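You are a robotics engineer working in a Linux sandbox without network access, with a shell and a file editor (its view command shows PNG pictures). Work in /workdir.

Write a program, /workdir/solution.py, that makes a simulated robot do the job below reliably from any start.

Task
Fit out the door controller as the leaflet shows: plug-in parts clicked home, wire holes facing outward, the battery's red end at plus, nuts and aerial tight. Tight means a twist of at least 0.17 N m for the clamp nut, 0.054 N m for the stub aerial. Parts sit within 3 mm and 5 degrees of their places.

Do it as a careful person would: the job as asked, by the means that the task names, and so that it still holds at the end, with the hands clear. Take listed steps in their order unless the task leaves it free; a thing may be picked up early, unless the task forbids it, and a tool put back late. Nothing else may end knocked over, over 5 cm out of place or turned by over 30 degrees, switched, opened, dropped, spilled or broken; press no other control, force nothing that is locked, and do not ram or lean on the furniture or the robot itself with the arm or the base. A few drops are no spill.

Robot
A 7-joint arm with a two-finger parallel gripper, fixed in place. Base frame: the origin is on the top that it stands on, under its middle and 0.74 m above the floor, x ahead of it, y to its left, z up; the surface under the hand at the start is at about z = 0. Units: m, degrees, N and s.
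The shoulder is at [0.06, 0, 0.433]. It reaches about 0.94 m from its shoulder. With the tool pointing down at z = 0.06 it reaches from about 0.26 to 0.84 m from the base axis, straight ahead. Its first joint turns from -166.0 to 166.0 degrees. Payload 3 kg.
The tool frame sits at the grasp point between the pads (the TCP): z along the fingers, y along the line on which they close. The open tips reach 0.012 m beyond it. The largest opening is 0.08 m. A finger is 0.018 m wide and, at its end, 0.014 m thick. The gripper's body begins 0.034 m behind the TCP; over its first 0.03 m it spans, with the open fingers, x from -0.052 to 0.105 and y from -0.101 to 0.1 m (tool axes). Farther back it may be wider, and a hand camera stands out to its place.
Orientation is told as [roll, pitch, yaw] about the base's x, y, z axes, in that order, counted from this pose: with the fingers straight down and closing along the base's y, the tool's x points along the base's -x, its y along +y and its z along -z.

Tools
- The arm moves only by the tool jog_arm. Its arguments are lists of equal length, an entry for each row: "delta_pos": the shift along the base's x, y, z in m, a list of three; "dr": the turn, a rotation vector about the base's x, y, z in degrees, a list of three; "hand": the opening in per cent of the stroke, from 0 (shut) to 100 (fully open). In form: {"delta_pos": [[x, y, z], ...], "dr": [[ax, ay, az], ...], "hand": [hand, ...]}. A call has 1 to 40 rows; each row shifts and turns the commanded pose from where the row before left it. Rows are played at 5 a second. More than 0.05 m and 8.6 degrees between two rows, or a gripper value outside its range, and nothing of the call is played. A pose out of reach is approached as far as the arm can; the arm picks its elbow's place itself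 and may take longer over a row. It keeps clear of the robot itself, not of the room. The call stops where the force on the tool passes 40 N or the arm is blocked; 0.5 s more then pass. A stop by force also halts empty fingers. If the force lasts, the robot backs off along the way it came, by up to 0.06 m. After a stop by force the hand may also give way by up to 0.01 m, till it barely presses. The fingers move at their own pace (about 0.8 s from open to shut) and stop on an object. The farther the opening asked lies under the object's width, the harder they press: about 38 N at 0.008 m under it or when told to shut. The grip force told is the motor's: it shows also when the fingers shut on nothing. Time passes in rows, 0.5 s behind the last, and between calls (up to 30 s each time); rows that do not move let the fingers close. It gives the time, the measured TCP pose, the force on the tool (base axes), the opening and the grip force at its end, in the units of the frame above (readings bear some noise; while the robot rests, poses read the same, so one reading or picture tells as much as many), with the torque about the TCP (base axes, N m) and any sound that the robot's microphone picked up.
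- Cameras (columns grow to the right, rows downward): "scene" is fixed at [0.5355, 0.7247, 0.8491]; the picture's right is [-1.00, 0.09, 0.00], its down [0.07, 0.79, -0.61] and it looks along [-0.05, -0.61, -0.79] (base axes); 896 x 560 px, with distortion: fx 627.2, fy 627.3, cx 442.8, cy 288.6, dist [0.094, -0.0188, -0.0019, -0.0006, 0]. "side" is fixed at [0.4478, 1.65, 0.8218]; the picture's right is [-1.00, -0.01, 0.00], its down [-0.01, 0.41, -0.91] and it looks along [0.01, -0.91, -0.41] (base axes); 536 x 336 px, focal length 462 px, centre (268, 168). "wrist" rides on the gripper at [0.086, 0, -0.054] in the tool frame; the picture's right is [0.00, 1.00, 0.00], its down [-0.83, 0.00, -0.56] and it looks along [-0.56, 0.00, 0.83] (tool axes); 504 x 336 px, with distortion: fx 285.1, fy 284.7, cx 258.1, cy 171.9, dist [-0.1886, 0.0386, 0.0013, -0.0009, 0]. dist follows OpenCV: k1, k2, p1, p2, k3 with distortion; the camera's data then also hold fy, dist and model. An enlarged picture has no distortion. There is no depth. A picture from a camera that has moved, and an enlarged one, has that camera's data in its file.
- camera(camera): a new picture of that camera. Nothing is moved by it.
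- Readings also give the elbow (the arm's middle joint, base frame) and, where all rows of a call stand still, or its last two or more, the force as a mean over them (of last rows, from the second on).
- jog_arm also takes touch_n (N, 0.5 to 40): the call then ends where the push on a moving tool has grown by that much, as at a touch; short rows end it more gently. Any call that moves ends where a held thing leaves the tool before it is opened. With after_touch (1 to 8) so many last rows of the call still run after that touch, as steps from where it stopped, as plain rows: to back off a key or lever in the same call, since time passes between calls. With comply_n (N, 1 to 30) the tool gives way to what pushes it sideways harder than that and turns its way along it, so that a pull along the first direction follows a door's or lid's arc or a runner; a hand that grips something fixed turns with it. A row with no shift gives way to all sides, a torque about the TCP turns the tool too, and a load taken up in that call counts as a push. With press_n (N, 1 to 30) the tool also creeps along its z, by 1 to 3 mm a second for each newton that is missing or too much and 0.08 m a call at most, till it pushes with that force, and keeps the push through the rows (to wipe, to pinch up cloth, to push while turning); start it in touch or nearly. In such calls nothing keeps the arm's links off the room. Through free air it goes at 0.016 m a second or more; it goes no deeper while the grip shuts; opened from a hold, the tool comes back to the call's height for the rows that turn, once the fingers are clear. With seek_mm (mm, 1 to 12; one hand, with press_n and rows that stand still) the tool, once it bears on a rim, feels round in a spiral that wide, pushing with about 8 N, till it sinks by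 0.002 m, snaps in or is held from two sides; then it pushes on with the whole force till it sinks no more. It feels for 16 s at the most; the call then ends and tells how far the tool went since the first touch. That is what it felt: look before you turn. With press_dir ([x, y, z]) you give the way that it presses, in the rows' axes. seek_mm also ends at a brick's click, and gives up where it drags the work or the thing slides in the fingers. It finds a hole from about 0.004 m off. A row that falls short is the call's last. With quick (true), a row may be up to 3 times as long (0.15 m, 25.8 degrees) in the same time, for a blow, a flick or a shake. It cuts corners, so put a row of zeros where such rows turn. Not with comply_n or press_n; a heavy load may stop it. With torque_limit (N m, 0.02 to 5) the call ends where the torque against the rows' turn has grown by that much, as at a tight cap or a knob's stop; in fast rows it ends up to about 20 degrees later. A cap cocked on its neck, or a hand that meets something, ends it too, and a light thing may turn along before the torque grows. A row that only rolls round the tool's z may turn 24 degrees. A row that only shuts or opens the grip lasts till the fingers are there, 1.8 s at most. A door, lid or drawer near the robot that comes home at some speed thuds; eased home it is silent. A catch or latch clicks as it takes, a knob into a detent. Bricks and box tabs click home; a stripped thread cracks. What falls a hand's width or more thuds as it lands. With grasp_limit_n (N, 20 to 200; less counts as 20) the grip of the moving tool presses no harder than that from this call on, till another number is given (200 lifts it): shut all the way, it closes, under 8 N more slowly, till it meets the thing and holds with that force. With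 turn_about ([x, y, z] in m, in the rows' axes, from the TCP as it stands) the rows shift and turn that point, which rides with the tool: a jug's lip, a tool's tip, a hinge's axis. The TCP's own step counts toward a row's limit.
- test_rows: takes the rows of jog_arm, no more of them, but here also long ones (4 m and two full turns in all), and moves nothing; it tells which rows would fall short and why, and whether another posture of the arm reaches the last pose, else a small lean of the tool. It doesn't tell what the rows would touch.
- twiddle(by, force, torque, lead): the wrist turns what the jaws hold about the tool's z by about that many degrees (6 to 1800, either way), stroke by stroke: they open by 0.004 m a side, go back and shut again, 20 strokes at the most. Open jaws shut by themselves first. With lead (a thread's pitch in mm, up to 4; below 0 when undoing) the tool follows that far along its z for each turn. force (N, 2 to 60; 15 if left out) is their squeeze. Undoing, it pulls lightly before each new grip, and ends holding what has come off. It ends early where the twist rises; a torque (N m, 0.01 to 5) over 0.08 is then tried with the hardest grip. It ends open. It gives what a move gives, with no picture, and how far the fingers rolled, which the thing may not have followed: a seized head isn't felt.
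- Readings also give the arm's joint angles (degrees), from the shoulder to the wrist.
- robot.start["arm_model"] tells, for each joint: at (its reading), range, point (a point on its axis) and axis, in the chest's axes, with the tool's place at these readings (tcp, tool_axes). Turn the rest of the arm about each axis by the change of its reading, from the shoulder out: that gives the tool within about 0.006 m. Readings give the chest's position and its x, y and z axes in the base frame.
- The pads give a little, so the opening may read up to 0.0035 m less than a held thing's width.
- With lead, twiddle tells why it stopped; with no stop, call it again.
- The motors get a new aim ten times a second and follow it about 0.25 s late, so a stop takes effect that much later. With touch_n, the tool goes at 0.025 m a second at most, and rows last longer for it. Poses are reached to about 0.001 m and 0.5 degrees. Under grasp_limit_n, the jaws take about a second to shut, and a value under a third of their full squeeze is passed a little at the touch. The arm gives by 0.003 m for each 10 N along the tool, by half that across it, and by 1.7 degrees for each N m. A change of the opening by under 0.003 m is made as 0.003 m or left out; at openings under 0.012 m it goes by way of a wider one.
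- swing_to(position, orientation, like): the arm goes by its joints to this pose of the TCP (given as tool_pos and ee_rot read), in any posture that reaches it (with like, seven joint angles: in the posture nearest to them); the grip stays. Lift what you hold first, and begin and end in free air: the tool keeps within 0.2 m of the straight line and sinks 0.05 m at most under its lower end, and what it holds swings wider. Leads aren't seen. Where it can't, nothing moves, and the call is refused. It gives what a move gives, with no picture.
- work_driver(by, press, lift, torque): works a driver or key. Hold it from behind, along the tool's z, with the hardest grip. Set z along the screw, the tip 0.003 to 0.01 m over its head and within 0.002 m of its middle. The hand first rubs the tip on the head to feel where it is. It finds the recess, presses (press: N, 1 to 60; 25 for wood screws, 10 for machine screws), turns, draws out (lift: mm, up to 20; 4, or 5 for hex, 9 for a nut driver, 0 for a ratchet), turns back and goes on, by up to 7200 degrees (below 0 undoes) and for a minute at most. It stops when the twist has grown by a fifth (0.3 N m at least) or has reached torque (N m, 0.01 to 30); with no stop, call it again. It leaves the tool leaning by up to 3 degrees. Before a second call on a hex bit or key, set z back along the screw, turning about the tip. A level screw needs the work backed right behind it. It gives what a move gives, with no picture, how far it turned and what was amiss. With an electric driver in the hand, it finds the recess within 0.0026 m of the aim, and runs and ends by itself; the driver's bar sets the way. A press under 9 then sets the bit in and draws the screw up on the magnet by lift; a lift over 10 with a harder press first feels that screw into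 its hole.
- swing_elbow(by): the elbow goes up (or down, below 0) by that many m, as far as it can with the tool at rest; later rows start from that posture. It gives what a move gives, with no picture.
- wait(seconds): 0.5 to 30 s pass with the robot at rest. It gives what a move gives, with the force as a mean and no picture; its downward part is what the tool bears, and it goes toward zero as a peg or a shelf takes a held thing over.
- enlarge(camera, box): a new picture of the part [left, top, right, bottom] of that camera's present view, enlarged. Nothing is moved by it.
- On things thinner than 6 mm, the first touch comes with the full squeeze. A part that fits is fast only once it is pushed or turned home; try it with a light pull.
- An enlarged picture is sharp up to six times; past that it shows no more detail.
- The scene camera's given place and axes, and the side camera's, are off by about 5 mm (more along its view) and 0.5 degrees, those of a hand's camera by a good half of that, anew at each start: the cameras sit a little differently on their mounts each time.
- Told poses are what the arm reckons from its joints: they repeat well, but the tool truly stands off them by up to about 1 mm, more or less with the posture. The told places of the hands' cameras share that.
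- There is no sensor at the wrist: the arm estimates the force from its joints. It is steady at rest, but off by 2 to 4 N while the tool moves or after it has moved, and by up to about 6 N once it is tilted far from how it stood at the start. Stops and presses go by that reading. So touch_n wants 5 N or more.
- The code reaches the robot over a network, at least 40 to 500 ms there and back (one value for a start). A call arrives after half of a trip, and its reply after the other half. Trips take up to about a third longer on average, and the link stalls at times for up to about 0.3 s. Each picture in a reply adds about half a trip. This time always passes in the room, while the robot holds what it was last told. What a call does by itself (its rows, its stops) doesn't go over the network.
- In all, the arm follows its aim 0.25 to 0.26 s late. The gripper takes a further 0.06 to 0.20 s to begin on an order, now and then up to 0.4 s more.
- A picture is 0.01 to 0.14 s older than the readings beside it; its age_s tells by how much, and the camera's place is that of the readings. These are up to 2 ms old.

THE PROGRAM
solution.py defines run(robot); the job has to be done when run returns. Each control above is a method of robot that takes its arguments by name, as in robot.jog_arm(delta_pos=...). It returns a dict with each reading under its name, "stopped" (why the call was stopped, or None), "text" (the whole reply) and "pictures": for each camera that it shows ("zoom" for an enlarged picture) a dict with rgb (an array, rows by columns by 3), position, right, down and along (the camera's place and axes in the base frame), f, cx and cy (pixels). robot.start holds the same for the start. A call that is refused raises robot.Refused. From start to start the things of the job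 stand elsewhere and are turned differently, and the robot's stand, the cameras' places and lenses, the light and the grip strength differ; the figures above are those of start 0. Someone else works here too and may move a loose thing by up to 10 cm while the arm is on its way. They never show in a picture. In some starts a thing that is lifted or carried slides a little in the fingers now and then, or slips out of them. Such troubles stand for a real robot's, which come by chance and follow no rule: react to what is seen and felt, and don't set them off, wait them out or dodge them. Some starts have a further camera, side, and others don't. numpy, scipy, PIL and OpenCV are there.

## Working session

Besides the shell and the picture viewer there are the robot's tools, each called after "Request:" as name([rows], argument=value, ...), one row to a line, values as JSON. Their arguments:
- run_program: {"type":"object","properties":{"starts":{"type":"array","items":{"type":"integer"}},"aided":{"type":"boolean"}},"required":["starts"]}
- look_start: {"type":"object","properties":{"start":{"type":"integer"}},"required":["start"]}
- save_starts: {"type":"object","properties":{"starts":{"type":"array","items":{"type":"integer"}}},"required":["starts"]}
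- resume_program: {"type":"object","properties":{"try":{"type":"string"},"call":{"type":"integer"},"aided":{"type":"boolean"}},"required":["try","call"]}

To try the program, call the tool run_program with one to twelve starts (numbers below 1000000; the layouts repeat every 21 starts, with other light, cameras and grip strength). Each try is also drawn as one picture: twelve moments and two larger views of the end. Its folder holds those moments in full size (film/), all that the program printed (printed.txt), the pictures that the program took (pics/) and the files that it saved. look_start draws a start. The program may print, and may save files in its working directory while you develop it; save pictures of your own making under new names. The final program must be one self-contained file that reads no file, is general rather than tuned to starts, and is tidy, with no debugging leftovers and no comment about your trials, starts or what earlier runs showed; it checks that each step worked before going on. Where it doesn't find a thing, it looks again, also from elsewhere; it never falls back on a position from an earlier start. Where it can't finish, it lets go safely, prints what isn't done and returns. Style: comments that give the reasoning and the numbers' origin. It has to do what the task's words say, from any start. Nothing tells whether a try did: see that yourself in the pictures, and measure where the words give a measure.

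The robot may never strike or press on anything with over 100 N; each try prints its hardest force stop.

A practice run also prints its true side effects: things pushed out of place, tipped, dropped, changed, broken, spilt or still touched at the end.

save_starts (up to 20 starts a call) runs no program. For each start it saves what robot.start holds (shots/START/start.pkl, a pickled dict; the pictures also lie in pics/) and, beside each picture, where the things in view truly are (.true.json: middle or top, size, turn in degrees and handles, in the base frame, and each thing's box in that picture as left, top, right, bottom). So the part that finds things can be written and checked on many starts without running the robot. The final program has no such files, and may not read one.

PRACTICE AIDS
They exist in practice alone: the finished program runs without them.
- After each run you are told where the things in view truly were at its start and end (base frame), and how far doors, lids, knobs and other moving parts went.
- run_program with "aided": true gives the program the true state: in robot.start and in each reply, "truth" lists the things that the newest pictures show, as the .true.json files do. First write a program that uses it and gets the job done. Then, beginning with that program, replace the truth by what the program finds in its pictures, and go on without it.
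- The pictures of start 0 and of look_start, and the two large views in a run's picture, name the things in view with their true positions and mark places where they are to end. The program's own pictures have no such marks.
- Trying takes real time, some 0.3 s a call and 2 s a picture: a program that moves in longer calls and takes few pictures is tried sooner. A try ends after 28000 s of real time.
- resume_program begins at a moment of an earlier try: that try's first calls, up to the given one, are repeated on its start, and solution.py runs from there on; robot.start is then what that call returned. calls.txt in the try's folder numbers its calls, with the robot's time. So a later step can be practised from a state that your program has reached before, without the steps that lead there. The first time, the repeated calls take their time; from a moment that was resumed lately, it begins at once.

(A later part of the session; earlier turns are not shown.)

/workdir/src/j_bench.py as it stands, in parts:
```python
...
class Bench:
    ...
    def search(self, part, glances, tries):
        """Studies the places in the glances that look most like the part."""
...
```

```bash
cd /workdir && cat src/b_models.py && cat dbg.py && cat x_first.py
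```

```text
# ---------------------------------------------------------------- what the things look like
#
# All sizes are in mm, measured from enlarged pictures. A part's origin is the middle of its underside, z up.
# The board's frame has its origin on the table under the middle of the chassis, x along the board towards the
# battery tray and y towards the leaflet; "outward" for the wire holes is -y, and the tray's plus label is at +y.

BOARD_TOP, PLATE_TOP, PCB_TOP, BATTERY_TOP = 8.0, 12.0, 19.6, 52.0
HALF_TURN, FLIP = pose(R=turn(Z, 180)), pose(np.array([0, 0, 10]) * MM, turn(X, 180))


class Kind:
    """One sort of part: its shape, how it can be held and how it is fixed.

    grips lists the axes that the jaws may close along, each with the block that they take (size x, size y, from z,
    to z); on a round part that is a narrow strip, since a pad touches it along a line.
    same lists the turns that leave the part as it was; rests lists the directions that can point up when it lies still.
    """

    def __init__(self, name, pieces, paint, fixing, grips, same, rests):
        self.name, self.shape, self.paint, self.fixing = name, Shape(pieces), paint, fixing
        self.grips, self.same, self.rests = grips, same, rests
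        self.pale = np.ptp(COLOURS[paint]) < 0.1


def both_ways(*block):
    return [(X, block), (Y, block)]


def plug(paint, ways):
    pieces = [box(0, 0, 7.5 * ways, 16, 8.4, 24.4, paint, 1), box(0, 0, 7.5 * ways, 9, 0, 8.4, paint, 1)]
    for x in 7.5 * (np.arange(ways) - (ways - 1) / 2):
        pieces += [box(x, -8, 5.7, 0.4, 11.3, 19.5, 'black'), lathe(x, 2.1, [(2.1, 24.4), (2.1, 25.05)], 'tin', 12)]
    return Kind(f'{paint} plug', pieces, paint, 'click', both_ways(7.5 * ways, 16, 8.4, 24.4), [pose()], (Z, Y, -Y, X, -X, -Z))


def fuse(paint):
    pieces = [box(0, 0, 19, 6.1, 8, 21, paint, 1)] + [box(x, 0, 4.6, 1.4, 0, 8, 'tin', 0.3) for x in (-4.65, 4.65)]
    return Kind(f'{paint} fuse', pieces, paint, 'click', both_ways(19, 6.1, 8, 21), TWO_WAYS, (Z, Y, X, -Z))


TWO_WAYS = [pose(), HALF_TURN]
ALL_ROUND = [pose(R=turn(Z, a)) for a in range(0, 360, 15)]
RED_FUSE, PURPLE_FUSE = fuse('red'), fuse('purple')
GREY_PLUG, BLUE_PLUG, GREEN_PLUG, ORANGE_PLUG = plug('grey', 5), plug('blue', 3), plug('green', 4), plug('orange', 2)
RELAY = Kind('relay', [box(0, 0, 28, 21, 0, 8, 'black', 1), box(0, 0, 28, 21, 8, 32, 'yellow', 1)],
             'yellow', 'click', both_ways(28, 21, 8, 32), TWO_WAYS, (Z, Y, X, -Z))
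RADIO = Kind('radio module',
             [box(0, 0, 34, 12, 0, 8, 'black', 1), box(0, 0, 40, 26, 8, 9.6, 'red', 0.3), box(0, 0, 38, 25, 9.6, 18.7, 'tin', 1)],
             'tin', 'click', both_ways(40, 26, 8, 18.7), TWO_WAYS, (Z, -Z, Y, X))
CARD = Kind('speech card',
            [box(0, 0, 44, 1.6, 0, 31.6, 'navy', 0.55)] + [box(x, 0, 16.2, 5.2, 12.4, 26.8, 'black', 0.7) for x in (-10.4, 10.4)],
            'navy', 'click', [(Y, (37, 5.2, 12.4, 26.8)), (X, (44, 1.6, 15, 30))], TWO_WAYS, (Z, Y))
BATTERY = Kind('battery',
               [box(0, 0, 43, 97, 0, 46, 'dark', 1), box(0, 0, 43, 97, 46, BATTERY_TOP, 'black', 1),
                box(0, 36, 34, 20, 52, 52.2, 'red'), box(0, -36, 34, 20, 52, 52.2, 'grey')]
               + [box(0, y, 6, 10, 52, 55, 'tin', 0.5) for y in (-36, 36)],
               # Counted from 6 mm up, the steps between grasps keep the pads' edges out of the groove under the lid.
               'black', 'lay', [(X, (43, 97, 6, BATTERY_TOP)), (Z, (43, 97, 0, BATTERY_TOP))], [pose()], (Z, X, -X, Y, -Y, -Z))
CLAMP = Kind('battery clamp',
             [box(0, 0, 90, 20, 0, 10, 'white')] + [lathe(x, 0, [(3.75, -0.05), (3.75, 10.05)], 'black', 16) for x in (-35, 35)],
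             'white', 'lay', [(Y, (90, 20, 0, 10))], TWO_WAYS + [FLIP, FLIP @ HALF_TURN], (Z, Y))
NUT = Kind('clamp nut', [lathe(0, 0, [(11.6, 5), (11.6, 15.5)], 'brass', 24), lathe(0, 0, [(7, 0), (7, 5)], 'brass', 24),
                         lathe(0, 0, [(3.2, -0.05), (3.2, 0)], 'black', 16)],
           'brass', 'screw', [(X, (23.2, 6, 5, 15.5))], ALL_ROUND, (Z, Y, -Z))
AERIAL = Kind('stub aerial',
              [lathe(0, 0, [(7, 0), (7, 10)], 'brass', 24), lathe(0, 0, [(7, 10), (7, 30), (4.6, 37)], 'black', 24),
               lathe(0, 0, [(4.6, 37), (4.6, 61.4), (3, 65)], 'black', 24)],
              'black', 'screw', [(X, (9.2, 6, 37, 62))], ALL_ROUND, (Z, Y))

# The leaflet's steps in their order: the part, where its origin ends up, and how far above that it first meets its seat.
STEPS = [(RED_FUSE, (18, -8, PCB_TOP), 7.7), (PURPLE_FUSE, (-20, -8, PCB_TOP), 7.7),
         (GREY_PLUG, (13.25, -56, PCB_TOP), 7.8), (BLUE_PLUG, (-35.75, -56, PCB_TOP), 7.8),
         (GREEN_PLUG, (-81, -56, PCB_TOP), 7.8), (ORANGE_PLUG, (-122.5, -56, PCB_TOP), 7.8),
         (RELAY, (-114, -8, PCB_TOP), 6.6), (RELAY, (-68, -8, PCB_TOP), 6.6),
         (RADIO, (-43, 50, PCB_TOP), 7.8), (CARD, (-105, 50, PCB_TOP), 7.7),
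         (BATTERY, (90, 0, PLATE_TOP), 14.0), (CLAMP, (90, 0, PLATE_TOP + BATTERY_TOP), 20.0),
         (NUT, (55, 0, 74.0), 10.0), (NUT, (125, 0, 74.0), 10.0), (AERIAL, (17, 52, 25.7), 7.3)]


def chassis_pieces():
    pieces = [box(0, 0, 280, 160, BOARD_TOP, PLATE_TOP, 'steel'), box(-48, 0, 176, 146, 18, PCB_TOP, 'pcb')]
    pieces += [box(0, y, 280, 2, PLATE_TOP, 18, 'steel') for y in (-79, 79)]
    # The print on the circuit board: chips with their white outlines, fixing holes, and the fuses' colour marks.
    for x, y, side in ((-90, 22, 13), (-30, 19, 9), (-55, -34, 7), (0, -32, 7)):
        pieces += [box(x, y, side + 2.3, side + 2.3, PCB_TOP, 19.65, 'white'), box(x, y, side, side, PCB_TOP, 19.7, 'black')]
    for x, y in itertools.product((-132, 36), (-69, 69)):
        pieces += [lathe(x, y, [(r, PCB_TOP), (r, z)], paint, 16) for r, z, paint in ((2.8, 19.65, 'brass'), (1.75, 19.7, 'black'))]
    pieces += [box(x, -17, 16.2, 4.2, PCB_TOP, 19.65, paint) for x, paint in ((-20, 'purple'), (18, 'red'))]
    pieces += [box(90, y, 30, 16, PLATE_TOP, 12.3, paint) for y, paint in ((64, 'red'), (-64, 'black'))]
    # Each socket is 0.3 mm wider on every side than what goes into it.
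    for x, y, size_x, size_y, wall, top, paint in (
            (-122.5, -56, 15.6, 9.6, 2.2, 27.4, 'orange'), (-81, -56, 30.6, 9.6, 2.2, 27.4, 'green'),
            (-35.75, -56, 23.1, 9.6, 2.2, 27.4, 'blue'), (13.25, -56, 38.1, 9.6, 2.2, 27.4, 'grey'),
            (-114, -8, 28.6, 21.6, 2.2, 26.2, 'black'), (-68, -8, 28.6, 21.6, 2.2, 26.2, 'black'),
            (-20, -8, 15.1, 2.3, 3.1, 27.3, 'black'), (18, -8, 15.1, 2.3, 3.1, 27.3, 'black'),
            (-105, 50, 44.6, 2.2, 3.2, 27.3, 'white'), (-43, 50, 34.6, 12.6, 2.2, 27.4, 'black')):
        pieces += pocket(x, y, size_x, size_y, wall, PCB_TOP, top, 1.0, paint)
    pieces += pocket(90, 0, 44.4, 98.4, 3, PLATE_TOP, 26, 2.0, 'black')
    pieces += [lathe(x, 0, [(3, PLATE_TOP), (3, 82.5), (1.7, 84)], 'steel') for x in (55, 125)]
    return pieces + [lathe(17, 52, [(5.6, PCB_TOP), (5.6, 25.7)], 'brass', 6), lathe(17, 52, [(2.9, 25.7), (2.9, 31.5), (1.7, 33)], 'brass')]


# The nests on the kit board: what belongs in each, its place, its inner size and the height of its rim.
NESTS = [(RELAY, -345, 95, 29.2, 22.2, 13.3), (RELAY, -270, 95, 29.2, 22.2, 13.3), (BLUE_PLUG, -345, 5, 23.7, 10.2, 13.3),
         (ORANGE_PLUG, -260, 5, 16.2, 10.2, 13.3), (GREEN_PLUG, -345, -55, 31.2, 10.2, 13.3),
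         (GREY_PLUG, -260, -55, 38.7, 10.2, 13.3), (RADIO, 200, 100, 35.2, 13.2, 13.3), (PURPLE_FUSE, -195, 5, 15.0, 2.2, 15.3),
         (RED_FUSE, -195, -55, 15.0, 2.2, 15.3), (CARD, -190, 95, 44.6, 2.2, 15.3)]


def board_pieces():
    """The kit board with its label, its empty nests and the stops at the chassis' corners."""
    pieces = [box(0, 20, 800, 270, 0, BOARD_TOP, 'board'), box(-347, -103.5, 96, 14, BOARD_TOP, 8.05, 'dark')]
    for _, x, y, size_x, size_y, top in NESTS:
        pieces += pocket(x, y, size_x, size_y, 3.2, BOARD_TOP, top, 0.3, 'dark')
    for sx, sy in itertools.product((-1, 1), repeat=2):
        pieces += [box(sx * 145, sy * 74, 8, 30, BOARD_TOP, 18, 'dark', 1), box(sx * 134, sy * 85, 30, 8, BOARD_TOP, 18, 'dark', 1)]
    return pieces


CHASSIS = Shape(chassis_pieces(), 3 * MM)
BOARD = Shape(board_pieces(), 3 * MM)
# A sheet that leans back on its foot; the origin is the middle of its lower edge.
LEAFLET = Shape([Piece(np.array([(x, y, z) for x in (-210, 210) for y, z in ((0, 0), (150, 265), (193, 0))], float), 'board')], 6 * MM)
# The slab that carries the arm, and the post on it (base frame).
PEDESTAL = Shape([box(-26, 43, 347, 348, 70, 102, 'black'), lathe(-145, 160, [(45, 102), (45, 1200)], 'black', 8)], 20 * MM)

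# The hand in the tool's frame. Camera axes are columns: right, down, along.
CAMERA = pose((0.086, 0, -0.054), np.array([[0, 1, 0], [-0.8264, 0, -0.5631], [-0.5631, 0, 0.8264]]).T)
HAND = Shape([Piece(np.array([(sx * x, sy * 102, z) for x, z in ((17, -34), (22, -64), (32, -100), (32, -126))
                              for sx in (-1, 1) for sy in (-1, 1)], float), 'white'),
              box(-41, 0, 22, 32, -80, -44, 'black'),
              Piece(11.8 * CORNERS @ CAMERA[:3, :3].T + [91.3, 0, -64.3], 'black'),
              Piece(np.vstack([5 * CORNERS + [85, 0, -68], 5 * CORNERS + [25, 0, -100]]), 'black')], 20 * MM)
# The finger on the +y side, its pad at y = 0.
FINGER = Shape([Piece(np.array([(s * x, y, z) for s in (-1, 1) for x, y, z in (
    (9, 0, 12), (9, 14, 12), (9, 0, -7), (10.5, 27, -26), (10.5, 27, -36), (10.5, 8, -36))], float), 'black')], 20 * MM)
# The arm's last link, a plain cylinder behind the hand.
FLANGE = lathe(0, 0, [(50, -270), (50, -105)], 'white', 16)
HAND_SKIN = np.vstack([piece.rim(spacing * MM) for piece, spacing in zip(HAND.pieces + [FLANGE], (14, 9, 9, 9, 22))])
HAND_OUTLINE = np.vstack([HAND.pieces[0].rim(0.09), HAND.pieces[1].corners[::2], HAND.pieces[2].corners])
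FINGER_SKIN = FINGER.pieces[0].rim(4 * MM)


def fingers(opening, points):
    """Points of one finger, set on both fingers at this opening."""
    points = points + Y * opening / 2
    return np.vstack([points, points * [1, -1, 1]])


# ======== development only: logging wrappers
import pickle,time,os
_out=open('out.txt','w');_t0=time.time();_S={'n':0,'t':0,'img':0}
np.set_printoptions(precision=2,suppress=True,linewidth=200)
def P(*x): print(_S['n'],round(_S['t']),*x,file=_out,flush=True)
U6=np.array([1e3,1e3,1e3,57.3,57.3,57.3])
def _pack(v): return dict(jpg=cv2.imencode('.png',v.rgb)[1],f=v.f,c=v.centre,T=v.T,told=v.told,bl=[b[1] for b in v.blockers])
def _draw(view,shape,T,bl=()):
    im=(255*(view.rgb/255.)**.7).astype(np.uint8)[:,:,::-1].copy();i=shape.visible(T,view,bl)
    a=view.project(apply(T,shape.points[i]-shape.strokes[i]*.25));b=view.project(apply(T,shape.points[i]+shape.strokes[i]*.25))
    for p,q in zip((a*16).astype(int).tolist(),(b*16).astype(int).tolist()): cv2.line(im,p,q,(255,0,255),1,cv2.LINE_AA,4)
    return im
_tf=open('truth.txt','w')
def _truth(r):
    try:
        t=r.get('truth') or [];t=t['things'] if isinstance(t,dict) else t;key=_S.get('kind','? ?').split()
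        for x in t:
            if key[0] in x['name'] and key[-1] in x['name']: print(_S['n'],x['name'],x.get('centre'),x.get('yaw'),x.get('tilt'),x.get('foot_top_z'),file=_tf,flush=True)
    except Exception as e: print(repr(e),file=_tf)
def _save(tag,im,obj=None):
    _S['img']+=1;n=f"d{_S['img']:03d}_{tag}".replace(' ','_');cv2.imwrite(n+'.jpg',im)
    if obj is not None: pickle.dump(obj,open(n+'.pkl','wb'))
    return n[:4]
class _Robot:
    def __init__(s,r): s.r=r;s.start=r.start;s.Refused=r.Refused;s.calls=open('texts.txt','w')
    def __getattr__(s,k):
        f=getattr(s.r,k)
        def g(**a):
            _S['n']+=1
            if _S['t']>_S.get('cap',3000) and not _S.get('capped'): _S['capped']=1;P('TIME CAP');raise TimeoutError('cap')
            try: r=f(**a)
            except s.Refused as e: P('  REFUSED',k,str(e)[:150],'from',_S.get('q'),a if k=='swing_to' else '');raise
            _S['t']=r.get('time_s',_S['t']);_S['q']=r.get('joint angles');o={x:y for x,y in a.items() if x not in('delta_pos','dr','hand','position','orientation','like','box','camera')}
            if k=='enlarge': _truth(r)
            else:
                print(_S['n'],k,o,np.sum(a.get('delta_pos',[[0]]),0)*1e3,a.get('hand',[''])[-1],r['text'].replace('\n',' | '),file=s.calls,flush=True)
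                extra={x:y for x,y in r.items() if x not in('stopped','text','time_s','tool_pos','ee_rot','ft_force','ft_torque','opening','finger_force','joint angles','elbow','pictures','chest position','chest axes','truth','stops so far','mean force') and not x.startswith(('joints allow','stopped in'))}
                if o or r.get('stopped') or extra: P('   ',k[:3],o,(np.sum(a.get('delta_pos',[[0]]),0)*1e3).round(1),'z',round(r['tool_pos'][2]*1e3,1),'F',r['ft_force'],'o',round(r['opening']*1e3,1),str(r.get('stopped') or '')[:60],str(extra or '')[:200])
            return r
        return g
def _wrap(owner,name,after):
    f=owner[name] if isinstance(owner,dict) else getattr(owner,name)
    def g(*a,**k):
        t=time.process_time()
        try: r=f(*a,**k)
        except Trouble as e: P('TROUBLE in',name,e);raise
        if after: after(r,time.process_time()-t,*a,**k)
        return r
    owner.__setitem__(name,g) if isinstance(owner,dict) else setattr(owner,name,g)
_G=globals()
def _a(r,dt,kind,views,white,things,seeds,shifts):
    n=_save('study_'+kind.name,np.hstack([_draw(v,kind.shape,r[0],things)[:,86:418] for v in views]),dict(kind=kind.name,views=[_pack(v) for v in views],T=r[0],white=white,seed=seeds[0],shifts=shifts))
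    P('  interpret',n,kind.name,len(views),'score',round(float(r[1])),'lead',round(min(float(r[2]),999)),r[3],(apply(r[0],kind.shape.middle)*1e3).round(1),'up',r[0][2,:3],round(dt,1))
_wrap(_G,'interpret',_a)
def _a(r,dt,shape,T,views,sigmas,prior=None,blockers=()):
    who=__import__('sys')._getframe(2).f_code.co_name
    if who in('interpret','calibrate','find_leaflet'): return
    if who=='interpret': return
    n=_save(who,np.hstack([_draw(v,shape,r[0],blockers) for v in views]),dict(views=[_pack(v) for v in views],T=T,R=r[0],prior=prior))
    d=difference(r[0],T);c=apply(T,shape.middle) if shape is not CHASSIS else views[0].on_level(views[0].size/2,.025)
    d[:3]=apply(r[0]@inv(T),c)-c;P('  ',who,n,(d*U6).round(1))
_wrap(_G,'refine',_a)
_judge=judge
def judge(*a):
    f=_judge(*a)
    def g(U): r=f(U);_S.setdefault('sh',[]).append(r);return r
    return g
_wrap(Job,'look_again',lambda *a:P('     shares',np.round(_S.pop('sh',[9])[-1],2)))
_wrap(_G,'match_board',lambda r,dt,*a:P('match_board',round(r[1],2)))
def _a(r,dt,T,stations,c,j):
    P('calibrate',len(stations),r[0][:3,3]*1e3,round(np.degrees(np.arctan2(r[0][1,0],r[0][0,0])),2),difference(r[1],pose())*U6,round(dt,1))
    pickle.dump(dict(T=T,stations=[[_pack(v) for v in s] for q,s in stations],q=[q for q,s in stations],r=r),open('cal.pkl','wb'))
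_wrap(_G,'calibrate',_a)
def _a(r,dt,part,*a):
    if r is None: return P('PLAN none',part.kind.name,round(dt,1))
    g=r.grasp;lean=lambda H:round(np.degrees(np.arccos(min(-H[2,2],1)))*np.sign(H[2,0]+1e-9))
    P('PLAN',part.kind.name,'up',part.T[2,:3],'width',round(r.width*1e3,1),round(r.opening*1e3),'at',(g[:3,3]*1e3).round(1),'lean',lean(r.hand),'SNATCH' if r.goal is None else (lean(r.goal@g),'SEAT' if r.seats else f'stage {(r.goal[:2,3]*1e3).round()} up {r.goal[2,:3]}'),round(dt,1))
_wrap(_G,'plan',_a);_wrap(_G,'snatch',_a)
_chk=Hold.check
def _check(h):
    T0=h.T;_S['sh']=[];r=_chk(h);d=difference(h.T,T0);c=h.kind.shape.middle;d[:3]=apply(h.T,c)-apply(T0,c)
    P('   CHECK',r,np.array(_S.pop('sh')),'moved' if d.any() else '',(d*U6).round(1) if d.any() else '');return r
Hold.check=_check
_wrap(Arm,'push',lambda r,dt,a,T,f:P('   PUSH',f,'left',round(r*1e3,1),'clicked',a.clicked))
_wrap(Job,'line_up',lambda r,dt,j,seat:P('   LINEUP shift',((r-seat)[:3,3]*1e3).round(1)))
_wrap(Job,'enter',lambda r,dt,j,seat,f:P('   ENTERED at',((r-seat)[:3,3]*1e3).round(1),'off',(((j.arm.T@j.hold.T)-seat)[:3,3]*1e3).round(1)))
_wrap(Job,'screw',lambda r,dt,j,seat:P('   SCREWED',j.hold.part.screwed))
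_wrap(Job,'recover',lambda r,dt,j,t:P('RECOVERED from',t))
_wrap(Bench,'off_seat',lambda r,dt,b,p:P('   off_seat',round(r[0]*1e3,1),round(r[1]*1e3,1),round(r[2],1)) if r[0]<.02 else None)
_wrap(Room,'low_route',lambda r,dt,*a:P('   low_route',None if r is None else len(r),round(dt,1)))
def _state(b): return dict(board=b.board,leaflet=b.leaflet,white=b.white,table=b.table,heap=b.heap,corr=b.arm.correction,parts=[(p.T,p.fitted) for p in b.parts],heights=b.cluttered.heights,centre=b.cluttered.centre)
def _dump(b,name):
    import zlib;open(name,'wb').write(zlib.compress(pickle.dumps(_state(b)),1))
_wrap(Bench,'take_stock',lambda r,dt,b:(P('stock missing',[p.kind.name for p in b.parts if p.T is None],round(dt),'MB',__import__('resource').getrusage(0).ru_maxrss//1024),_dump(b,'stock.pkz')))
_wrap(Bench,'survey',lambda r,dt,b,*a:P('survey',len(r)//4,round(dt)))
_wrap(Bench,'__init__',lambda r,dt,b,*a:P('bench',round(dt)))
_wrap(Job,'fit',lambda r,dt,j,p:(P('FITTED' if p.fitted else 'LEFT' if p.screwed else 'FAILED',p.kind.name,'cpu',round(time.process_time()),'real',round(time.time()-_t0)),_dump(j.bench,f'state{j.bench.parts.index(p):02d}.pkz')))
def _a(r,dt,room,q0,q1,load):
    if r is None:
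        import zlib;P('   NO ROUTE',_S['n'],q0,q1);open(f"noroute{_S['n']}.pkz",'wb').write(zlib.compress(pickle.dumps((room.centre,room.heights,room.lid,q0,q1,load)),1))
_wrap(Room,'route',_a)
_fit=Job.fit
def _f(j,p): _S['kind']=p.kind.name;return _fit(j,p)
Job.fit=_f
_work=Job.work
def _w(j):
    try: _work(j)
    except Exception: P(__import__('traceback').format_exc());raise
Job.work=_w
for _n in('take','put','seat'): _wrap(Job,_n,None)
_wrap(Bench,'find_again',lambda r,dt,b,p:P('find_again',p.kind.name,r))
_run=run
def run(robot): _run(_Robot(robot))

def _w(j):
    j.bench.take_stock()
    for p in j.bench.parts[:2]: j.fit(p)
Job.work=_w
```

```bash
cd /workdir && cat ds.py t54.py lg.py && sed -n 1,135p src/c_vision.py | grep -n "^def \|^class " && grep -n "^def \|^class " src/a_geometry.py src/h_parts.py src/d_kinematics.py
```

```text
from dv import *
from truth import board as tboard, things as tthings
def unpack(d,corr=None):
    v=View(cv2.imdecode(d['jpg'],1),d['f'],d['c'],d['T'] if corr is None else d['told']@corr);v.told=d['told'];v.blockers=[(FINGER,T) for T in d['bl']];return v
def logs(): return sorted(glob.glob('/workdir/runs/01[0-2]_start*/log.pkl'),key=lambda p:int(p.split('start')[1].split('/')[0]))
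def num(p): return int(p.split('start')[1].split('/')[0])
KINDS={'red plug-in fuse':RED_FUSE,'purple plug-in fuse':PURPLE_FUSE,'grey terminal plug':GREY_PLUG,'blue terminal plug':BLUE_PLUG,'green terminal plug':GREEN_PLUG,'orange terminal plug':ORANGE_PLUG,'lock relay':RELAY,'radio module':RADIO,'speech card':CARD,'standby battery':BATTERY,'battery clamp':CLAMP,'clamp nut':NUT,'stub aerial':AERIAL}
def load(p):
    L=pickle.load(open(p,'rb'));B,corr=pickle.load(open(p.replace('log.pkl','cal.pkl'),'rb'));return L,B,corr
def sq(im,n=160): return cv2.resize(im,(n,n),interpolation=cv2.INTER_AREA) if im.size else np.zeros((n,n,3),np.uint8)
import json,zlib
def state(path): return pickle.loads(zlib.decompress(open(path,'rb').read()))
def runview(d,n,corr,opening=.08):
    j=json.load(open(f'{d}/pics/{n:03d}_zoom.json'));j['rgb']=cv2.imread(f'{d}/pics/{n:03d}_zoom.png')[:,:,::-1].copy();v=mkview(j,corr);v.told=campose(j)
    H=v.told@inv(CAMERA);v.blockers=[(FINGER,H@s@pose(Y*opening/2)) for s in TWO_WAYS];return v
def runviews(d,a,b,corr): return [runview(d,n,corr) for n in range(a,b+1) if os.path.exists(f'{d}/pics/{n:03d}_zoom.json')]
class _A: pass
def mkbench(S,n=0):
    b=Bench.__new__(Bench);b.arm=_A();b.arm.joints=Joints(pickle.load(open('/workdir/shots/0/start.pkl','rb')));b.arm.correction=S['corr']
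    b.board,b.leaflet,b.white,b.table,b.heap=S['board'],S['leaflet'],S['white'],S['table'],S['heap'];b.parts=[Part(*s) for s in STEPS]
    for p,(T,f) in zip(b.parts,S['parts']): p.T,p.fitted=T,f
    b.bare=Room(b.arm.joints,S['centre'],b.fixed());b.cluttered=Room(b.arm.joints,S['centre'],(),S['heights']);return b
from ds import *
import time,sys
np.set_printoptions(precision=3,suppress=True,linewidth=200)
def rebench(path):
    S=state(path);b=mkbench(S)
    b.heap=CELL*cv2.distanceTransform((b.heap>0).astype(np.uint8),cv2.DIST_L2,5)
    heap=b.on_plan(heaped(b.heap)*ndimage.binary_dilation(b.table,disc(0.06)),b.bare.spots(2))
    b.cluttered.heights[:]=np.maximum(b.bare.heights,np.kron(heap/Room.UNIT,np.ones((2,2))))
    return b
lean=lambda H:round(np.degrees(np.arccos(min(-H[2,2],1)))*np.sign(H[2,0]+1e-9))
if __name__=='__main__':
    b=mkbench(state('runs/018_start36/stock.pkz')) if len(sys.argv)>1 else rebench('runs/014_start15/stock.pkz');print(len(HAND_SKIN))
    cv2.imwrite('v/m1.png',cv2.resize(cv2.applyColorMap((b.room().heights/1500*255).clip(0,255).astype(np.uint8),cv2.COLORMAP_JET),(700,700)))
    p=[p for p in b.parts if p.kind is RELAY and p.middle[1]<-.5][0]
    room,rw,seat=b.room([p]),b.room(),b.board@p.seat
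    for f in (lambda:plan(p,room,rw,seat,stages_for(p.kind,room,b.board,b.open_spots(room,seat[:3,3])),[],3),lambda:snatch(p,room,rw,[])):
        t=time.time();m=f();print(m and (m.width,m.opening,m.grasp[:3,3]*1e3,lean(m.hand),m.hand[2,1],m.seats),time.time()-t)
        if m:
            h=max(.03,0.024-b.transit().gap(m.hand[None],np.vstack([HAND_SKIN,fingers(m.opening,FINGER_SKIN)]),15)[0]);print(h,b.room().approach(m.hand,h,None))
            print(Rotation.from_matrix(m.hand[:3,:3]@DOWN).as_euler('xyz',degrees=True),m.hand[:3,3],room.reach(m.hand[None]),[round(rw.gap(m.hand[None],HAND_SKIN,k)[0],4) for k in range(1,12)])
import sys,re,signal;signal.signal(signal.SIGPIPE,signal.SIG_DFL)
for l in open(sys.argv[1]):
    l=re.sub(r"\"joints allow a turn about the tool's z of\": \[[^]]*\],? ?","",l)
    l=re.sub(r"'stops so far': '[^']*',? ?","",l)
    l=l.replace("'mean force': ","mf");l=re.sub(r"stopped in row (\d+): the force on the tool changed by as much a?",r"TOUCH\1",l)
    l=re.sub(r"'stopped in row.*$","",l);l=re.sub(r"\{,? ?\}","",l);l=re.sub(r" +"," ",l).replace('[ ','[').replace(' ]',']')
    print(l.rstrip())
5:class View:
65:def match(shape, T, view, index, sigma):
104:def evidence(shape, T, view, index, sigma):
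114:def belief(shift, tilt, yaw):
119:def refine(shape, T, views, sigmas, prior=None, blockers=()):
src/a_geometry.py:18:def turn(axis, degrees):
src/a_geometry.py:22:def pose(p=(0, 0, 0), R=None):
src/a_geometry.py:30:def inv(T):
src/a_geometry.py:34:def apply(T, points):
src/a_geometry.py:38:def place(T, points):
src/a_geometry.py:43:def shifted(T, d):
src/a_geometry.py:49:def nudged(T, step):
src/a_geometry.py:54:def difference(A, B):
src/a_geometry.py:59:def apart(A, B):
src/a_geometry.py:65:def unit(v):
src/a_geometry.py:81:class Piece:
src/a_geometry.py:113:def box(x, y, size_x, size_y, z0, z1, paint, bevel=0.0):
src/a_geometry.py:119:def lathe(x, y, profile, paint, sides=20):
src/a_geometry.py:126:class Shape:
src/a_geometry.py:190:def pocket(x, y, inner_x, inner_y, wall, z0, z1, lead, paint):
src/h_parts.py:8:def shades(rgb):
src/h_parts.py:14:def misfit(shade, paint):
src/h_parts.py:23:def backdrop(view, white, things, margin):
src/h_parts.py:42:def likeness(shade, ground, paint):
src/h_parts.py:47:class Sheet:
src/h_parts.py:106:def upright(up):
src/h_parts.py:111:def turned_apart(kind, A, B):
src/h_parts.py:118:def attitudes(kind):
src/h_parts.py:128:def grounded(shape, T, z):
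src/h_parts.py:133:def righted(kind, T):
src/h_parts.py:144:def best_distinct(kind, scored, count, angle):
src/h_parts.py:155:def interpret(kind, views, white, things, seeds, shifts):
src/h_parts.py:207:def lying_near(kind, point, levels, reach=0.015):
src/h_parts.py:215:def whiteness(views, board):
src/d_kinematics.py:11:def spin(axis, degrees):
src/d_kinematics.py:20:class Joints:
```

```bash
cd /workdir && ls runs | tail -32 && for r in runs/018_start* runs/016_start*; do echo $r; grep -a "twiddle" $r/texts.txt | python3 -c "
import sys,re
for l in sys.stdin:
    q=re.search(r'joint angles: \[([^]]*)\]',l).group(1);p=re.search(r'tool_pos: \[([^]]*)\]',l).group(1);e=re.search(r'ee_rot: \[([^]]*)\]',l).group(1)
    print('  ',l.split()[0],p,'|',e,'|',q)
" | awk 'NR==1||NR==3||NR==6||NR==9||NR==10'; done 2>&1 | head -130; cat src/d_kinematics.py | sed -n 60,108p
```

```text
013_start8
014_start1
014_start15
014_start16
014_start17
014_start18
014_start2
014_start5
014_start8
015_start12
015_start17
015_start19
015_start2
016_start21
016_start24
016_start25
016_start27
016_start28
016_start30
016_start31
016_start35
016_start41
018_start22
018_start23
018_start26
018_start32
018_start33
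018_start34
018_start36
018_start40
018_start42
018_start49
runs/018_start22
   801 0.4883, -0.0857, 0.0939 | -0.4, 1.0, -75.3 | 1.1, 28.8, -7.4, 143.5, 26.9, 9.6, 43.3
   835 0.5377, -0.1351, 0.0932 | -0.5, 1.4, -91.2 | 2.4, 34.1, -13.9, 132.1, 31.0, 17.7, 52.2
   841 0.5373, -0.1338, 0.0899 | 0.0, 0.1, -93.8 | 5.4, 35.1, -15.8, 132.1, 34.0, 16.5, 53.3
   861 0.4882, -0.0847, 0.09 | 0.2, 0.0, -97.8 | 9.2, 30.6, -12.7, 142.3, 40.6, 9.9, 56.0
   877 0.5372, -0.1347, 0.0899 | -0.4, -0.3, -58.0 | -2.2, 33.9, -9.9, 133.3, 20.9, 14.2, 27.2
runs/018_start23
   683 0.2946, -0.2849, 0.0945 | 0.4, -1.3, -75.9 | -43.1, 25.3, 1.5, 154.6, 40.0, -1.5, -5.9
   718 0.225, -0.2848, 0.0944 | 0.5, 1.0, 164.4 | -75.7, 32.3, 27.5, 143.2, 113.7, -15.4, 28.9
   724 0.2247, -0.285, 0.0892 | 0.2, 0.0, 85.9 | -67.4, 33.8, 15.3, 135.4, 143.7, -14.6, 75.0
   759 0.2245, -0.2845, 0.0896 | 0.0, 0.3, 123.9 | -70.7, 33.3, 21.2, 139.0, 127.8, -14.6, 54.6
   761 0.2248, -0.285, 0.0903 | 0.0, 0.2, -119.1 | -91.9, 39.7, 43.0, 145.0, 97.9, -25.9, -36.0
runs/018_start26
   874 0.2839, 0.2944, 0.0937 | 0.7, 1.4, 0.3 | 55.9, 24.8, 2.9, 154.8, 31.0, 0.7, 27.2
   930 0.2844, 0.2241, 0.0938 | 0.6, 0.6, -75.9 | 39.4, 25.2, 17.6, 159.4, 58.7, -8.6, 72.8
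   936 0.2845, 0.2245, 0.0888 | 0.2, -0.4, 79.4 | 45.2, 24.2, -3.2, 164.2, -11.3, -8.8, -26.0
   957 0.2838, 0.2948, 0.0896 | -0.4, -0.1, -33.6 | 61.5, 26.0, -0.9, 154.0, 34.1, 0.6, 60.1
   974 0.2839, 0.2243, 0.0894 | 0.1, 0.2, -162.7 | 38.5, 32.3, 16.3, 139.5, 135.8, -12.7, 78.6
runs/018_start32
   746 0.1987, -0.2063, 0.0948 | -0.4, -0.3, -30.4 | -100.3, 25.5, 22.1, 159.8, -113.9, 10.2, 64.4
   792 0.1494, -0.2546, 0.0941 | -0.6, 0.4, 134.2 | -39.5, 24.6, -12.0, 157.2, 107.0, 5.9, 68.2
   798 0.15, -0.2544, 0.0896 | 0.2, 0.1, 67.9 | -59.0, 26.7, 4.4, 152.2, 121.0, -2.5, 116.0
   835 0.1496, -0.2556, 0.0903 | -0.1, 0.3, 111.6 | -72.1, 29.1, -4.7, 144.5, -159.1, -6.7, -28.6
   852 0.1498, -0.2542, 0.0877 | 0.1, -0.8, -159.1 | -19.5, 29.5, -27.9, 157.6, 107.2, 13.1, 7.3
runs/018_start33
   858 0.4105, 0.0781, 0.0938 | 0.8, 0.3, -30.0 | 15.3, 24.5, 4.1, 156.6, 32.6, -1.8, 16.4
   895 0.3608, 0.0294, 0.0949 | -0.4, -1.3, -0.1 | -32.3, 26.2, 19.2, 155.0, -98.4, 8.6, 83.5
   901 0.3608, 0.0282, 0.0912 | 0.0, -0.5, 84.1 | -4.6, 26.2, -6.7, 153.8, -93.8, -3.5, -0.8
   922 0.4099, 0.0783, 0.0898 | -0.4, 0.1, -66.5 | -24.6, 46.8, 47.7, 137.2, 101.7, -33.4, -24.9
   939 0.3606, 0.0277, 0.0918 | -0.9, -0.4, -94.1 | -13.8, 32.1, 32.2, 149.9, 100.4, -16.8, 7.8
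runs/018_start34
   981 0.1982, -0.2038, 0.0958 | -0.6, -0.3, -15.4 | -100.5, 25.2, 22.4, 160.2, -115.0, 10.3, 50.5
   1015 0.1492, -0.2541, 0.0953 | 0.8, -0.3, -28.1 | -97.5, 24.6, 7.1, 156.9, -106.4, 2.4, 43.6
   1021 0.1487, -0.2539, 0.0897 | 0.0, 0.1, 68.7 | -81.8, 26.6, -4.3, 152.1, -122.5, -2.3, -31.9
   1043 0.197, -0.2046, 0.0898 | 0.0, 0.1, -142.4 | -3.7, 28.2, -28.4, 160.3, 112.6, 14.2, -0.1
   1061 0.1482, -0.2533, 0.0904 | -0.2, -0.6, -111.4 | -72.3, 23.8, 4.1, 171.7, 8.0, -15.8, 35.1
runs/018_start36
   959 0.3452, -0.2857, 0.0936 | -0.3, -0.3, -90.0 | -20.3, 28.5, -14.3, 146.9, 49.7, 8.4, 7.6
   993 0.275, -0.2853, 0.0936 | 0.5, -0.1, 104.6 | -65.0, 36.3, 20.0, 130.2, 141.3, -19.5, 63.9
   999 0.275, -0.2852, 0.0884 | 0.2, 0.0, -157.9 | -81.9, 41.4, 39.8, 137.1, 107.6, -26.4, -1.6
   1020 0.344, -0.2849, 0.0916 | 0.1, -0.3, -21.8 | -41.8, 26.7, -0.7, 150.8, 12.3, 2.3, -32.9
   1037 0.2752, -0.2858, 0.0896 | -0.3, -1.3, -53.9 | -52.2, 25.3, -1.2, 158.6, -2.4, -5.2, 3.0
runs/018_start40
   725 0.2842, 0.2953, 0.0938 | -1.3, 0.1, -163.9 | 69.2, 37.6, -26.5, 131.0, -127.8, -21.5, -18.4
   757 0.2848, 0.2246, 0.094 | -0.9, 0.3, -164.2 | 30.0, 25.4, -1.5, 154.3, -84.6, -1.5, -82.6
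   763 0.2854, 0.2247, 0.0899 | -0.2, -0.2, 16.4 | 44.3, 24.0, 3.9, 164.1, 12.7, -8.3, 18.9
   784 0.2848, 0.2947, 0.0899 | 0.4, -0.2, 49.6 | 51.7, 25.5, 0.9, 156.2, 0.7, -1.9, 2.2
   801 0.285, 0.2245, 0.0894 | -0.2, -0.8, -43.2 | 17.7, 36.9, 39.4, 147.8, 95.5, -23.2, -1.7
runs/018_start42
   952 0.4101, 0.0069, 0.0948 | 0.9, -0.2, -44.9 | 3.3, 24.3, 6.1, 157.7, 37.9, -3.5, 15.9
   1009 0.3559, -0.0524, 0.0919 | 0.2, 0.4, -136.3 | -21.9, 26.3, 23.7, 161.5, 58.6, -11.9, 77.8
   1015 0.3637, -0.0538, 0.088 | -0.1, -0.1, 170.0 | -0.1, 26.6, 5.9, 153.6, 89.5, -2.5, 105.7
   1423 0.4732, -0.0018, 0.0795 | 0.2, 0.6, -46.5 | 8.7, 30.0, -3.0, 146.5, 30.0, 4.2, 22.6
   1425 0.4745, -0.0027, 0.0794 | 0.0, 0.0, -46.6 | 8.8, 30.1, -3.4, 146.6, 27.9, 3.7, 24.6
runs/018_start49
   738 0.1976, -0.2047, 0.0945 | -0.4, -0.5, -45.0 | -103.9, 26.1, 25.0, 160.3, -114.0, 11.8, 78.2
   771 0.1487, -0.2536, 0.0938 | 0.5, 0.4, -45.7 | -100.5, 24.8, 10.0, 157.3, -104.9, 4.3, 59.3
   777 0.1482, -0.2546, 0.0903 | -0.2, -0.5, 63.0 | -76.8, 27.8, -7.4, 149.1, -132.6, -5.2, -13.6
   842 0.2615, -0.215, 0.0804 | -0.3, 1.0, -45.2 | -67.4, 28.0, 3.3, 153.2, -97.6, 2.1, 78.3
   844 0.2618, -0.215, 0.0781 | -0.8, 0.4, 21.0 | -62.5, 29.1, -0.2, 150.3, -110.9, 0.4, 27.2
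runs/016_start21
   827 0.4732, -0.0028, 0.0834 | 0.6, 0.2, -46.0 | 8.2, 29.3, -2.7, 147.1, 29.9, 3.7, 22.0
runs/016_start24
   825 0.3468, 0.0563, 0.0965 | 0.4, 0.7, -120.0 | 24.9, 24.5, 3.0, 154.5, 102.0, -1.2, 45.6
   855 0.3955, 0.0064, 0.0934 | 0.0, 0.5, -29.1 | 1.7, 23.6, 5.2, 160.7, 25.2, -4.2, 10.5
   861 0.3952, 0.0059, 0.0898 | 0.0, 0.4, -103.9 | 8.9, 25.8, 5.2, 155.0, 64.8, -2.1, 52.7
   897 0.3971, 0.0059, 0.0901 | 0.1, -0.2, -19.8 | 1.0, 24.5, 5.2, 160.7, 22.3, -5.8, 3.3
   925 0.356, 0.1198, 0.0821 | 1.3, -0.2, -105.9 | 15.5, 29.1, 19.4, 156.9, 63.4, -11.6, 75.5
runs/016_start25
   816 0.4103, 0.0075, 0.0949 | -0.3, 0.5, 135.5 | 21.4, 36.1, -30.6, 136.6, -120.5, -20.3, -17.3
   849 0.3609, -0.0421, 0.0939 | 0.5, -0.3, -15.2 | -6.4, 22.9, -5.7, 166.6, -15.6, -10.2, 18.9
   855 0.3605, -0.0417, 0.0905 | -0.2, 0.5, -103.1 | -16.9, 26.5, 21.8, 159.2, 66.8, -9.8, 39.4
   876 0.4103, 0.0077, 0.0907 | -0.3, -0.2, -60.1 | -35.5, 45.4, 47.4, 139.7, 99.7, -32.5, -39.3
   892 0.3601, -0.042, 0.0906 | -0.2, 0.0, 26.9 | 15.5, 25.9, -5.8, 154.3, 93.6, 2.4, -110.3
runs/016_start27
   738 0.2853, -0.0049, 0.0964 | 0.4, 0.7, -167.1 | 27.6, 23.7, -9.8, 159.0, 131.1, 4.6, 54.7
   770 0.2844, -0.0751, 0.0944 | -0.1, 1.3, -166.0 | 15.6, 24.1, -14.3, 159.4, 123.4, 7.4, 45.1
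   776 0.284, -0.075, 0.0893 | -0.4, -0.1, -174.4 | 13.5, 25.5, -12.0, 158.5, 121.8, 6.5, 55.2
   797 0.2851, -0.0057, 0.0896 | -0.3, -0.5, 117.7 | -52.9, 27.6, 26.0, 161.7, -120.4, 13.0, -26.1
   815 0.2847, -0.075, 0.0913 | -0.7, -0.7, -134.5 | 20.2, 25.5, -16.4, 159.8, 115.9, 7.9, 23.6
runs/016_start28
   964 0.1984, -0.2083, 0.0967 | 0.2, 0.0, -129.4 | -8.1, 25.6, -25.4, 160.5, 110.9, 11.3, -13.1
   1179 0.1482, -0.2564, 0.096 | -0.2, 0.6, -45.8 | -93.1, 23.8, 3.7, 157.0, -104.5, 2.1, 60.7
   1185 0.1484, -0.2565, 0.0902 | -0.3, 0.0, 92.3 | -77.5, 27.6, -7.1, 149.5, -130.4, -4.7, -45.6
runs/016_start30
   1106 0.2856, -0.1045, 0.0947 | 0.1, 1.3, -179.8 | 10.4, 24.6, -15.2, 158.4, 120.0, 7.2, 56.2
   1160 0.2849, -0.1754, 0.0943 | -0.1, -0.9, 30.7 | -64.0, 25.1, 7.1, 155.4, -103.2, 2.2, 14.9
   1166 0.2845, -0.176, 0.0897 | -0.4, 0.2, 89.3 | -48.1, 26.9, -5.8, 151.6, -113.7, -3.0, -28.9
   1187 0.284, -0.1053, 0.0912 | -0.1, 0.3, 164.9 | -32.3, 26.9, -3.1, 150.1, -149.3, -3.2, -50.5
   1204 0.2848, -0.1755, 0.0908 | -0.3, -0.5, -94.3 | -0.2, 26.8, -17.5, 155.9, 101.4, 7.4, -23.2
runs/016_start31
   1106 0.2853, -0.1045, 0.0955 | -0.3, -0.4, -0.2 | -79.1, 27.0, 30.0, 161.0, -111.8, 14.1, 60.7
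   1137 0.2849, -0.1738, 0.0951 | -0.4, -1.1, -0.8 | -70.8, 25.4, 13.7, 155.7, -105.9, 5.3, 48.2
   1143 0.2849, -0.1748, 0.0881 | -0.2, 0.1, 105.1 | -43.1, 28.1, -9.2, 149.4, -120.6, -5.2, -35.6
   1182 0.2852, -0.1749, 0.0903 | 0.1, -0.1, -27.7 | -67.8, 26.1, 11.0, 155.3, -102.9, 4.8, 72.7
   1214 0.3374, -0.0666, 0.0804 | -0.6, 0.8, -1.1 | -52.2, 29.2, 19.2, 154.8, -102.4, 10.4, 68.5
runs/016_start35
   719 0.4449, 0.0431, 0.0929 | 0.5, 0.2, -29.6 | 14.7, 26.1, -1.5, 151.9, 32.2, 2.2, 10.8
   758 0.3949, -0.0064, 0.0936 | -0.7, -0.2, -120.2 | 15.0, 24.8, -2.4, 155.3, 64.6, 1.4, 68.5
   764 0.3949, -0.0062, 0.089 | -0.1, 0.2, -55.1 | 0.0, 25.0, 7.3, 159.3, 36.8, -4.9, 25.0
   785 0.444, 0.0442, 0.0903 | 0.2, 0.0, -89.6 | 24.1, 27.5, -7.3, 149.7, 48.8, 4.4, 58.5
   802 0.3949, -0.0063, 0.0874 | 0.2, 0.0, -14.2 | 17.9, 27.0, -3.9, 152.6, 77.1, 2.0, -48.5
runs/016_start41
   738 0.3454, -0.2857, 0.0946 | -0.9, -0.4, 89.8 | -55.3, 40.1, 14.3, 118.6, 158.7, -23.2, 65.6
   772 0.2752, -0.2852, 0.0946 | 0.7, -1.7, -90.6 | -48.1, 25.0, 4.6, 156.6, 40.9, -4.2, 5.7
   778 0.2748, -0.2858, 0.0896 | 0.1, -0.2, -161.1 | -26.3, 27.7, -12.4, 150.8, 70.0, 5.9, 53.9
   840 0.383, -0.3374, 0.0788 | 0.9, -0.1, -89.9 | -26.2, 34.7, -13.0, 136.2, 41.7, 11.9, 11.9
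   842 0.383, -0.3379, 0.0781 | 0.2, 0.6, -22.3 | -38.3, 33.3, -5.0, 137.7, 15.7, 10.0, -35.7
        shoulder = np.linalg.norm(points - centre, axis=-1) - BALL
        forearm = np.linalg.norm(hand[..., None, :] - balls[..., None, 2:6, :], axis=-1) - BALL
        return np.minimum((np.minimum(column, shoulder) - radius).min(-1), forearm.min((-1, -2)))

    def legs(self, q0, q1):
        """Postures that cut the even run of the joints from q0 to q1 into pieces which swing_to takes directly."""
        share = np.linspace(0, 1, 17)[:, None]
        p = self.chain(q0 + share * (q1 - q0))[0][:, :3, 3]
        # It allows the tool 0.2 m off the straight line, and 0.05 m under its lower end.
        off_line = np.linalg.norm(p - p[0] - share * (p[-1] - p[0]), axis=1).max()
        if off_line < 0.14 and p[:, 2].min() > min(p[0, 2], p[-1, 2]) - 0.03 and np.abs(q1 - q0).max() < 130:
            return [q1]
        return self.legs(q0, (q0 + q1) / 2) + self.legs((q0 + q1) / 2, q1)

    def strain(self, q):
        """A cost that is low for natural postures, and high near a joint's end or a stretched elbow (27 degrees)."""
        spare = np.minimum(q - np.maximum(self.low, [-999, -999, -999, 27, -999, -999, -999]), self.high - q)
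        # An elbow out to the side or far back sweeps through room that the camera has not seen.
        astray = (np.sin(np.radians(q[..., 1])) * np.sin(np.radians(q[..., 2]))) ** 2 + (np.minimum(q[..., 1] + 35, 0) / 45) ** 2
        return (np.maximum(1 - spare / 18, 0) ** 2 + np.maximum(1 - spare / 5, 0)).sum(-1) + 0.5 * astray + 0.05 * (q[..., 2] / 90) ** 2 + 0.05 * (q[..., 4] / 90) ** 2

    def postures(self, T, step=10.0):
        """For n TCP poses, the postures (n, m, 7) that reach them, the last joint sampled; NaN where none does."""
        q7 = np.arange(self.low[6] + 4, self.high[6], step)
        last = T[:, None, :3, :3] @ spin(2, -q7)
        to_wrist = T[:, None, :3, 3] - last @ [-WRIST_OFFSET, 0, WRIST_TO_TCP] - self.shoulder
        a, b = np.hypot(UPPER_ARM, ELBOW_OFFSET), np.hypot(FOREARM, ELBOW_OFFSET)
        with np.errstate(invalid='ignore', divide='ignore'):
            # The elbow's angle follows from the distance between shoulder and wrist centre.
            q4 = (np.arccos(((to_wrist ** 2).sum(-1) - a * a - b * b) / (2 * a * b))
                  + np.arctan2(ELBOW_OFFSET, UPPER_ARM) + np.arctan2(ELBOW_OFFSET, FOREARM))
            # That same line, in the forearm's axes and in those of the last link, gives joints 5 and 6.
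            u = ELBOW_OFFSET * (np.cos(q4) - 1) - UPPER_ARM * np.sin(q4)
            w = ELBOW_OFFSET * np.sin(q4) + UPPER_ARM * np.cos(q4) + FOREARM
            seen = np.einsum('nmij,nmi->nmj', last, to_wrist)
            q5 = np.arcsin(-seen[..., 1] / u)
            q5 = np.concatenate([q5, np.where(q5 > 0, np.pi, -np.pi) - q5], 1)
            q4, u, w, seen, last = (np.concatenate([v, v], 1) for v in (q4, u, w, seen, last))
            q6 = np.arctan2(u * np.cos(q5), w) - np.arctan2(seen[..., 0], seen[..., 2])
            q4, q5, q6 = np.degrees([q4, q5, (q6 + np.pi / 2) % (2 * np.pi) - np.pi / 2])
            upper = last @ spin(1, -q6) @ spin(2, -q5) @ spin(1, -q4)
            q1, q2, q3 = np.degrees([np.arctan2(upper[..., 1, 2], upper[..., 0, 2]), np.arccos(upper[..., 2, 2]),
                                     np.arctan2(upper[..., 2, 1], -upper[..., 2, 0])])
            q = np.stack([q1, q2, q3, q4, q5, q6, np.broadcast_to(np.tile(q7, 2), q1.shape)], -1)
            # The shoulder reaches the same pose bent the other way.
            other = q * [1, -1, 1, 1, 1, 1, 1] - 180 * np.sign(q) * [1, 0, 1, 0, 0, 0, 0]
            q = np.concatenate([q, other], 1)
            q[~((q > self.low) & (q < self.high)).all(-1)] = np.nan
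        return q
```

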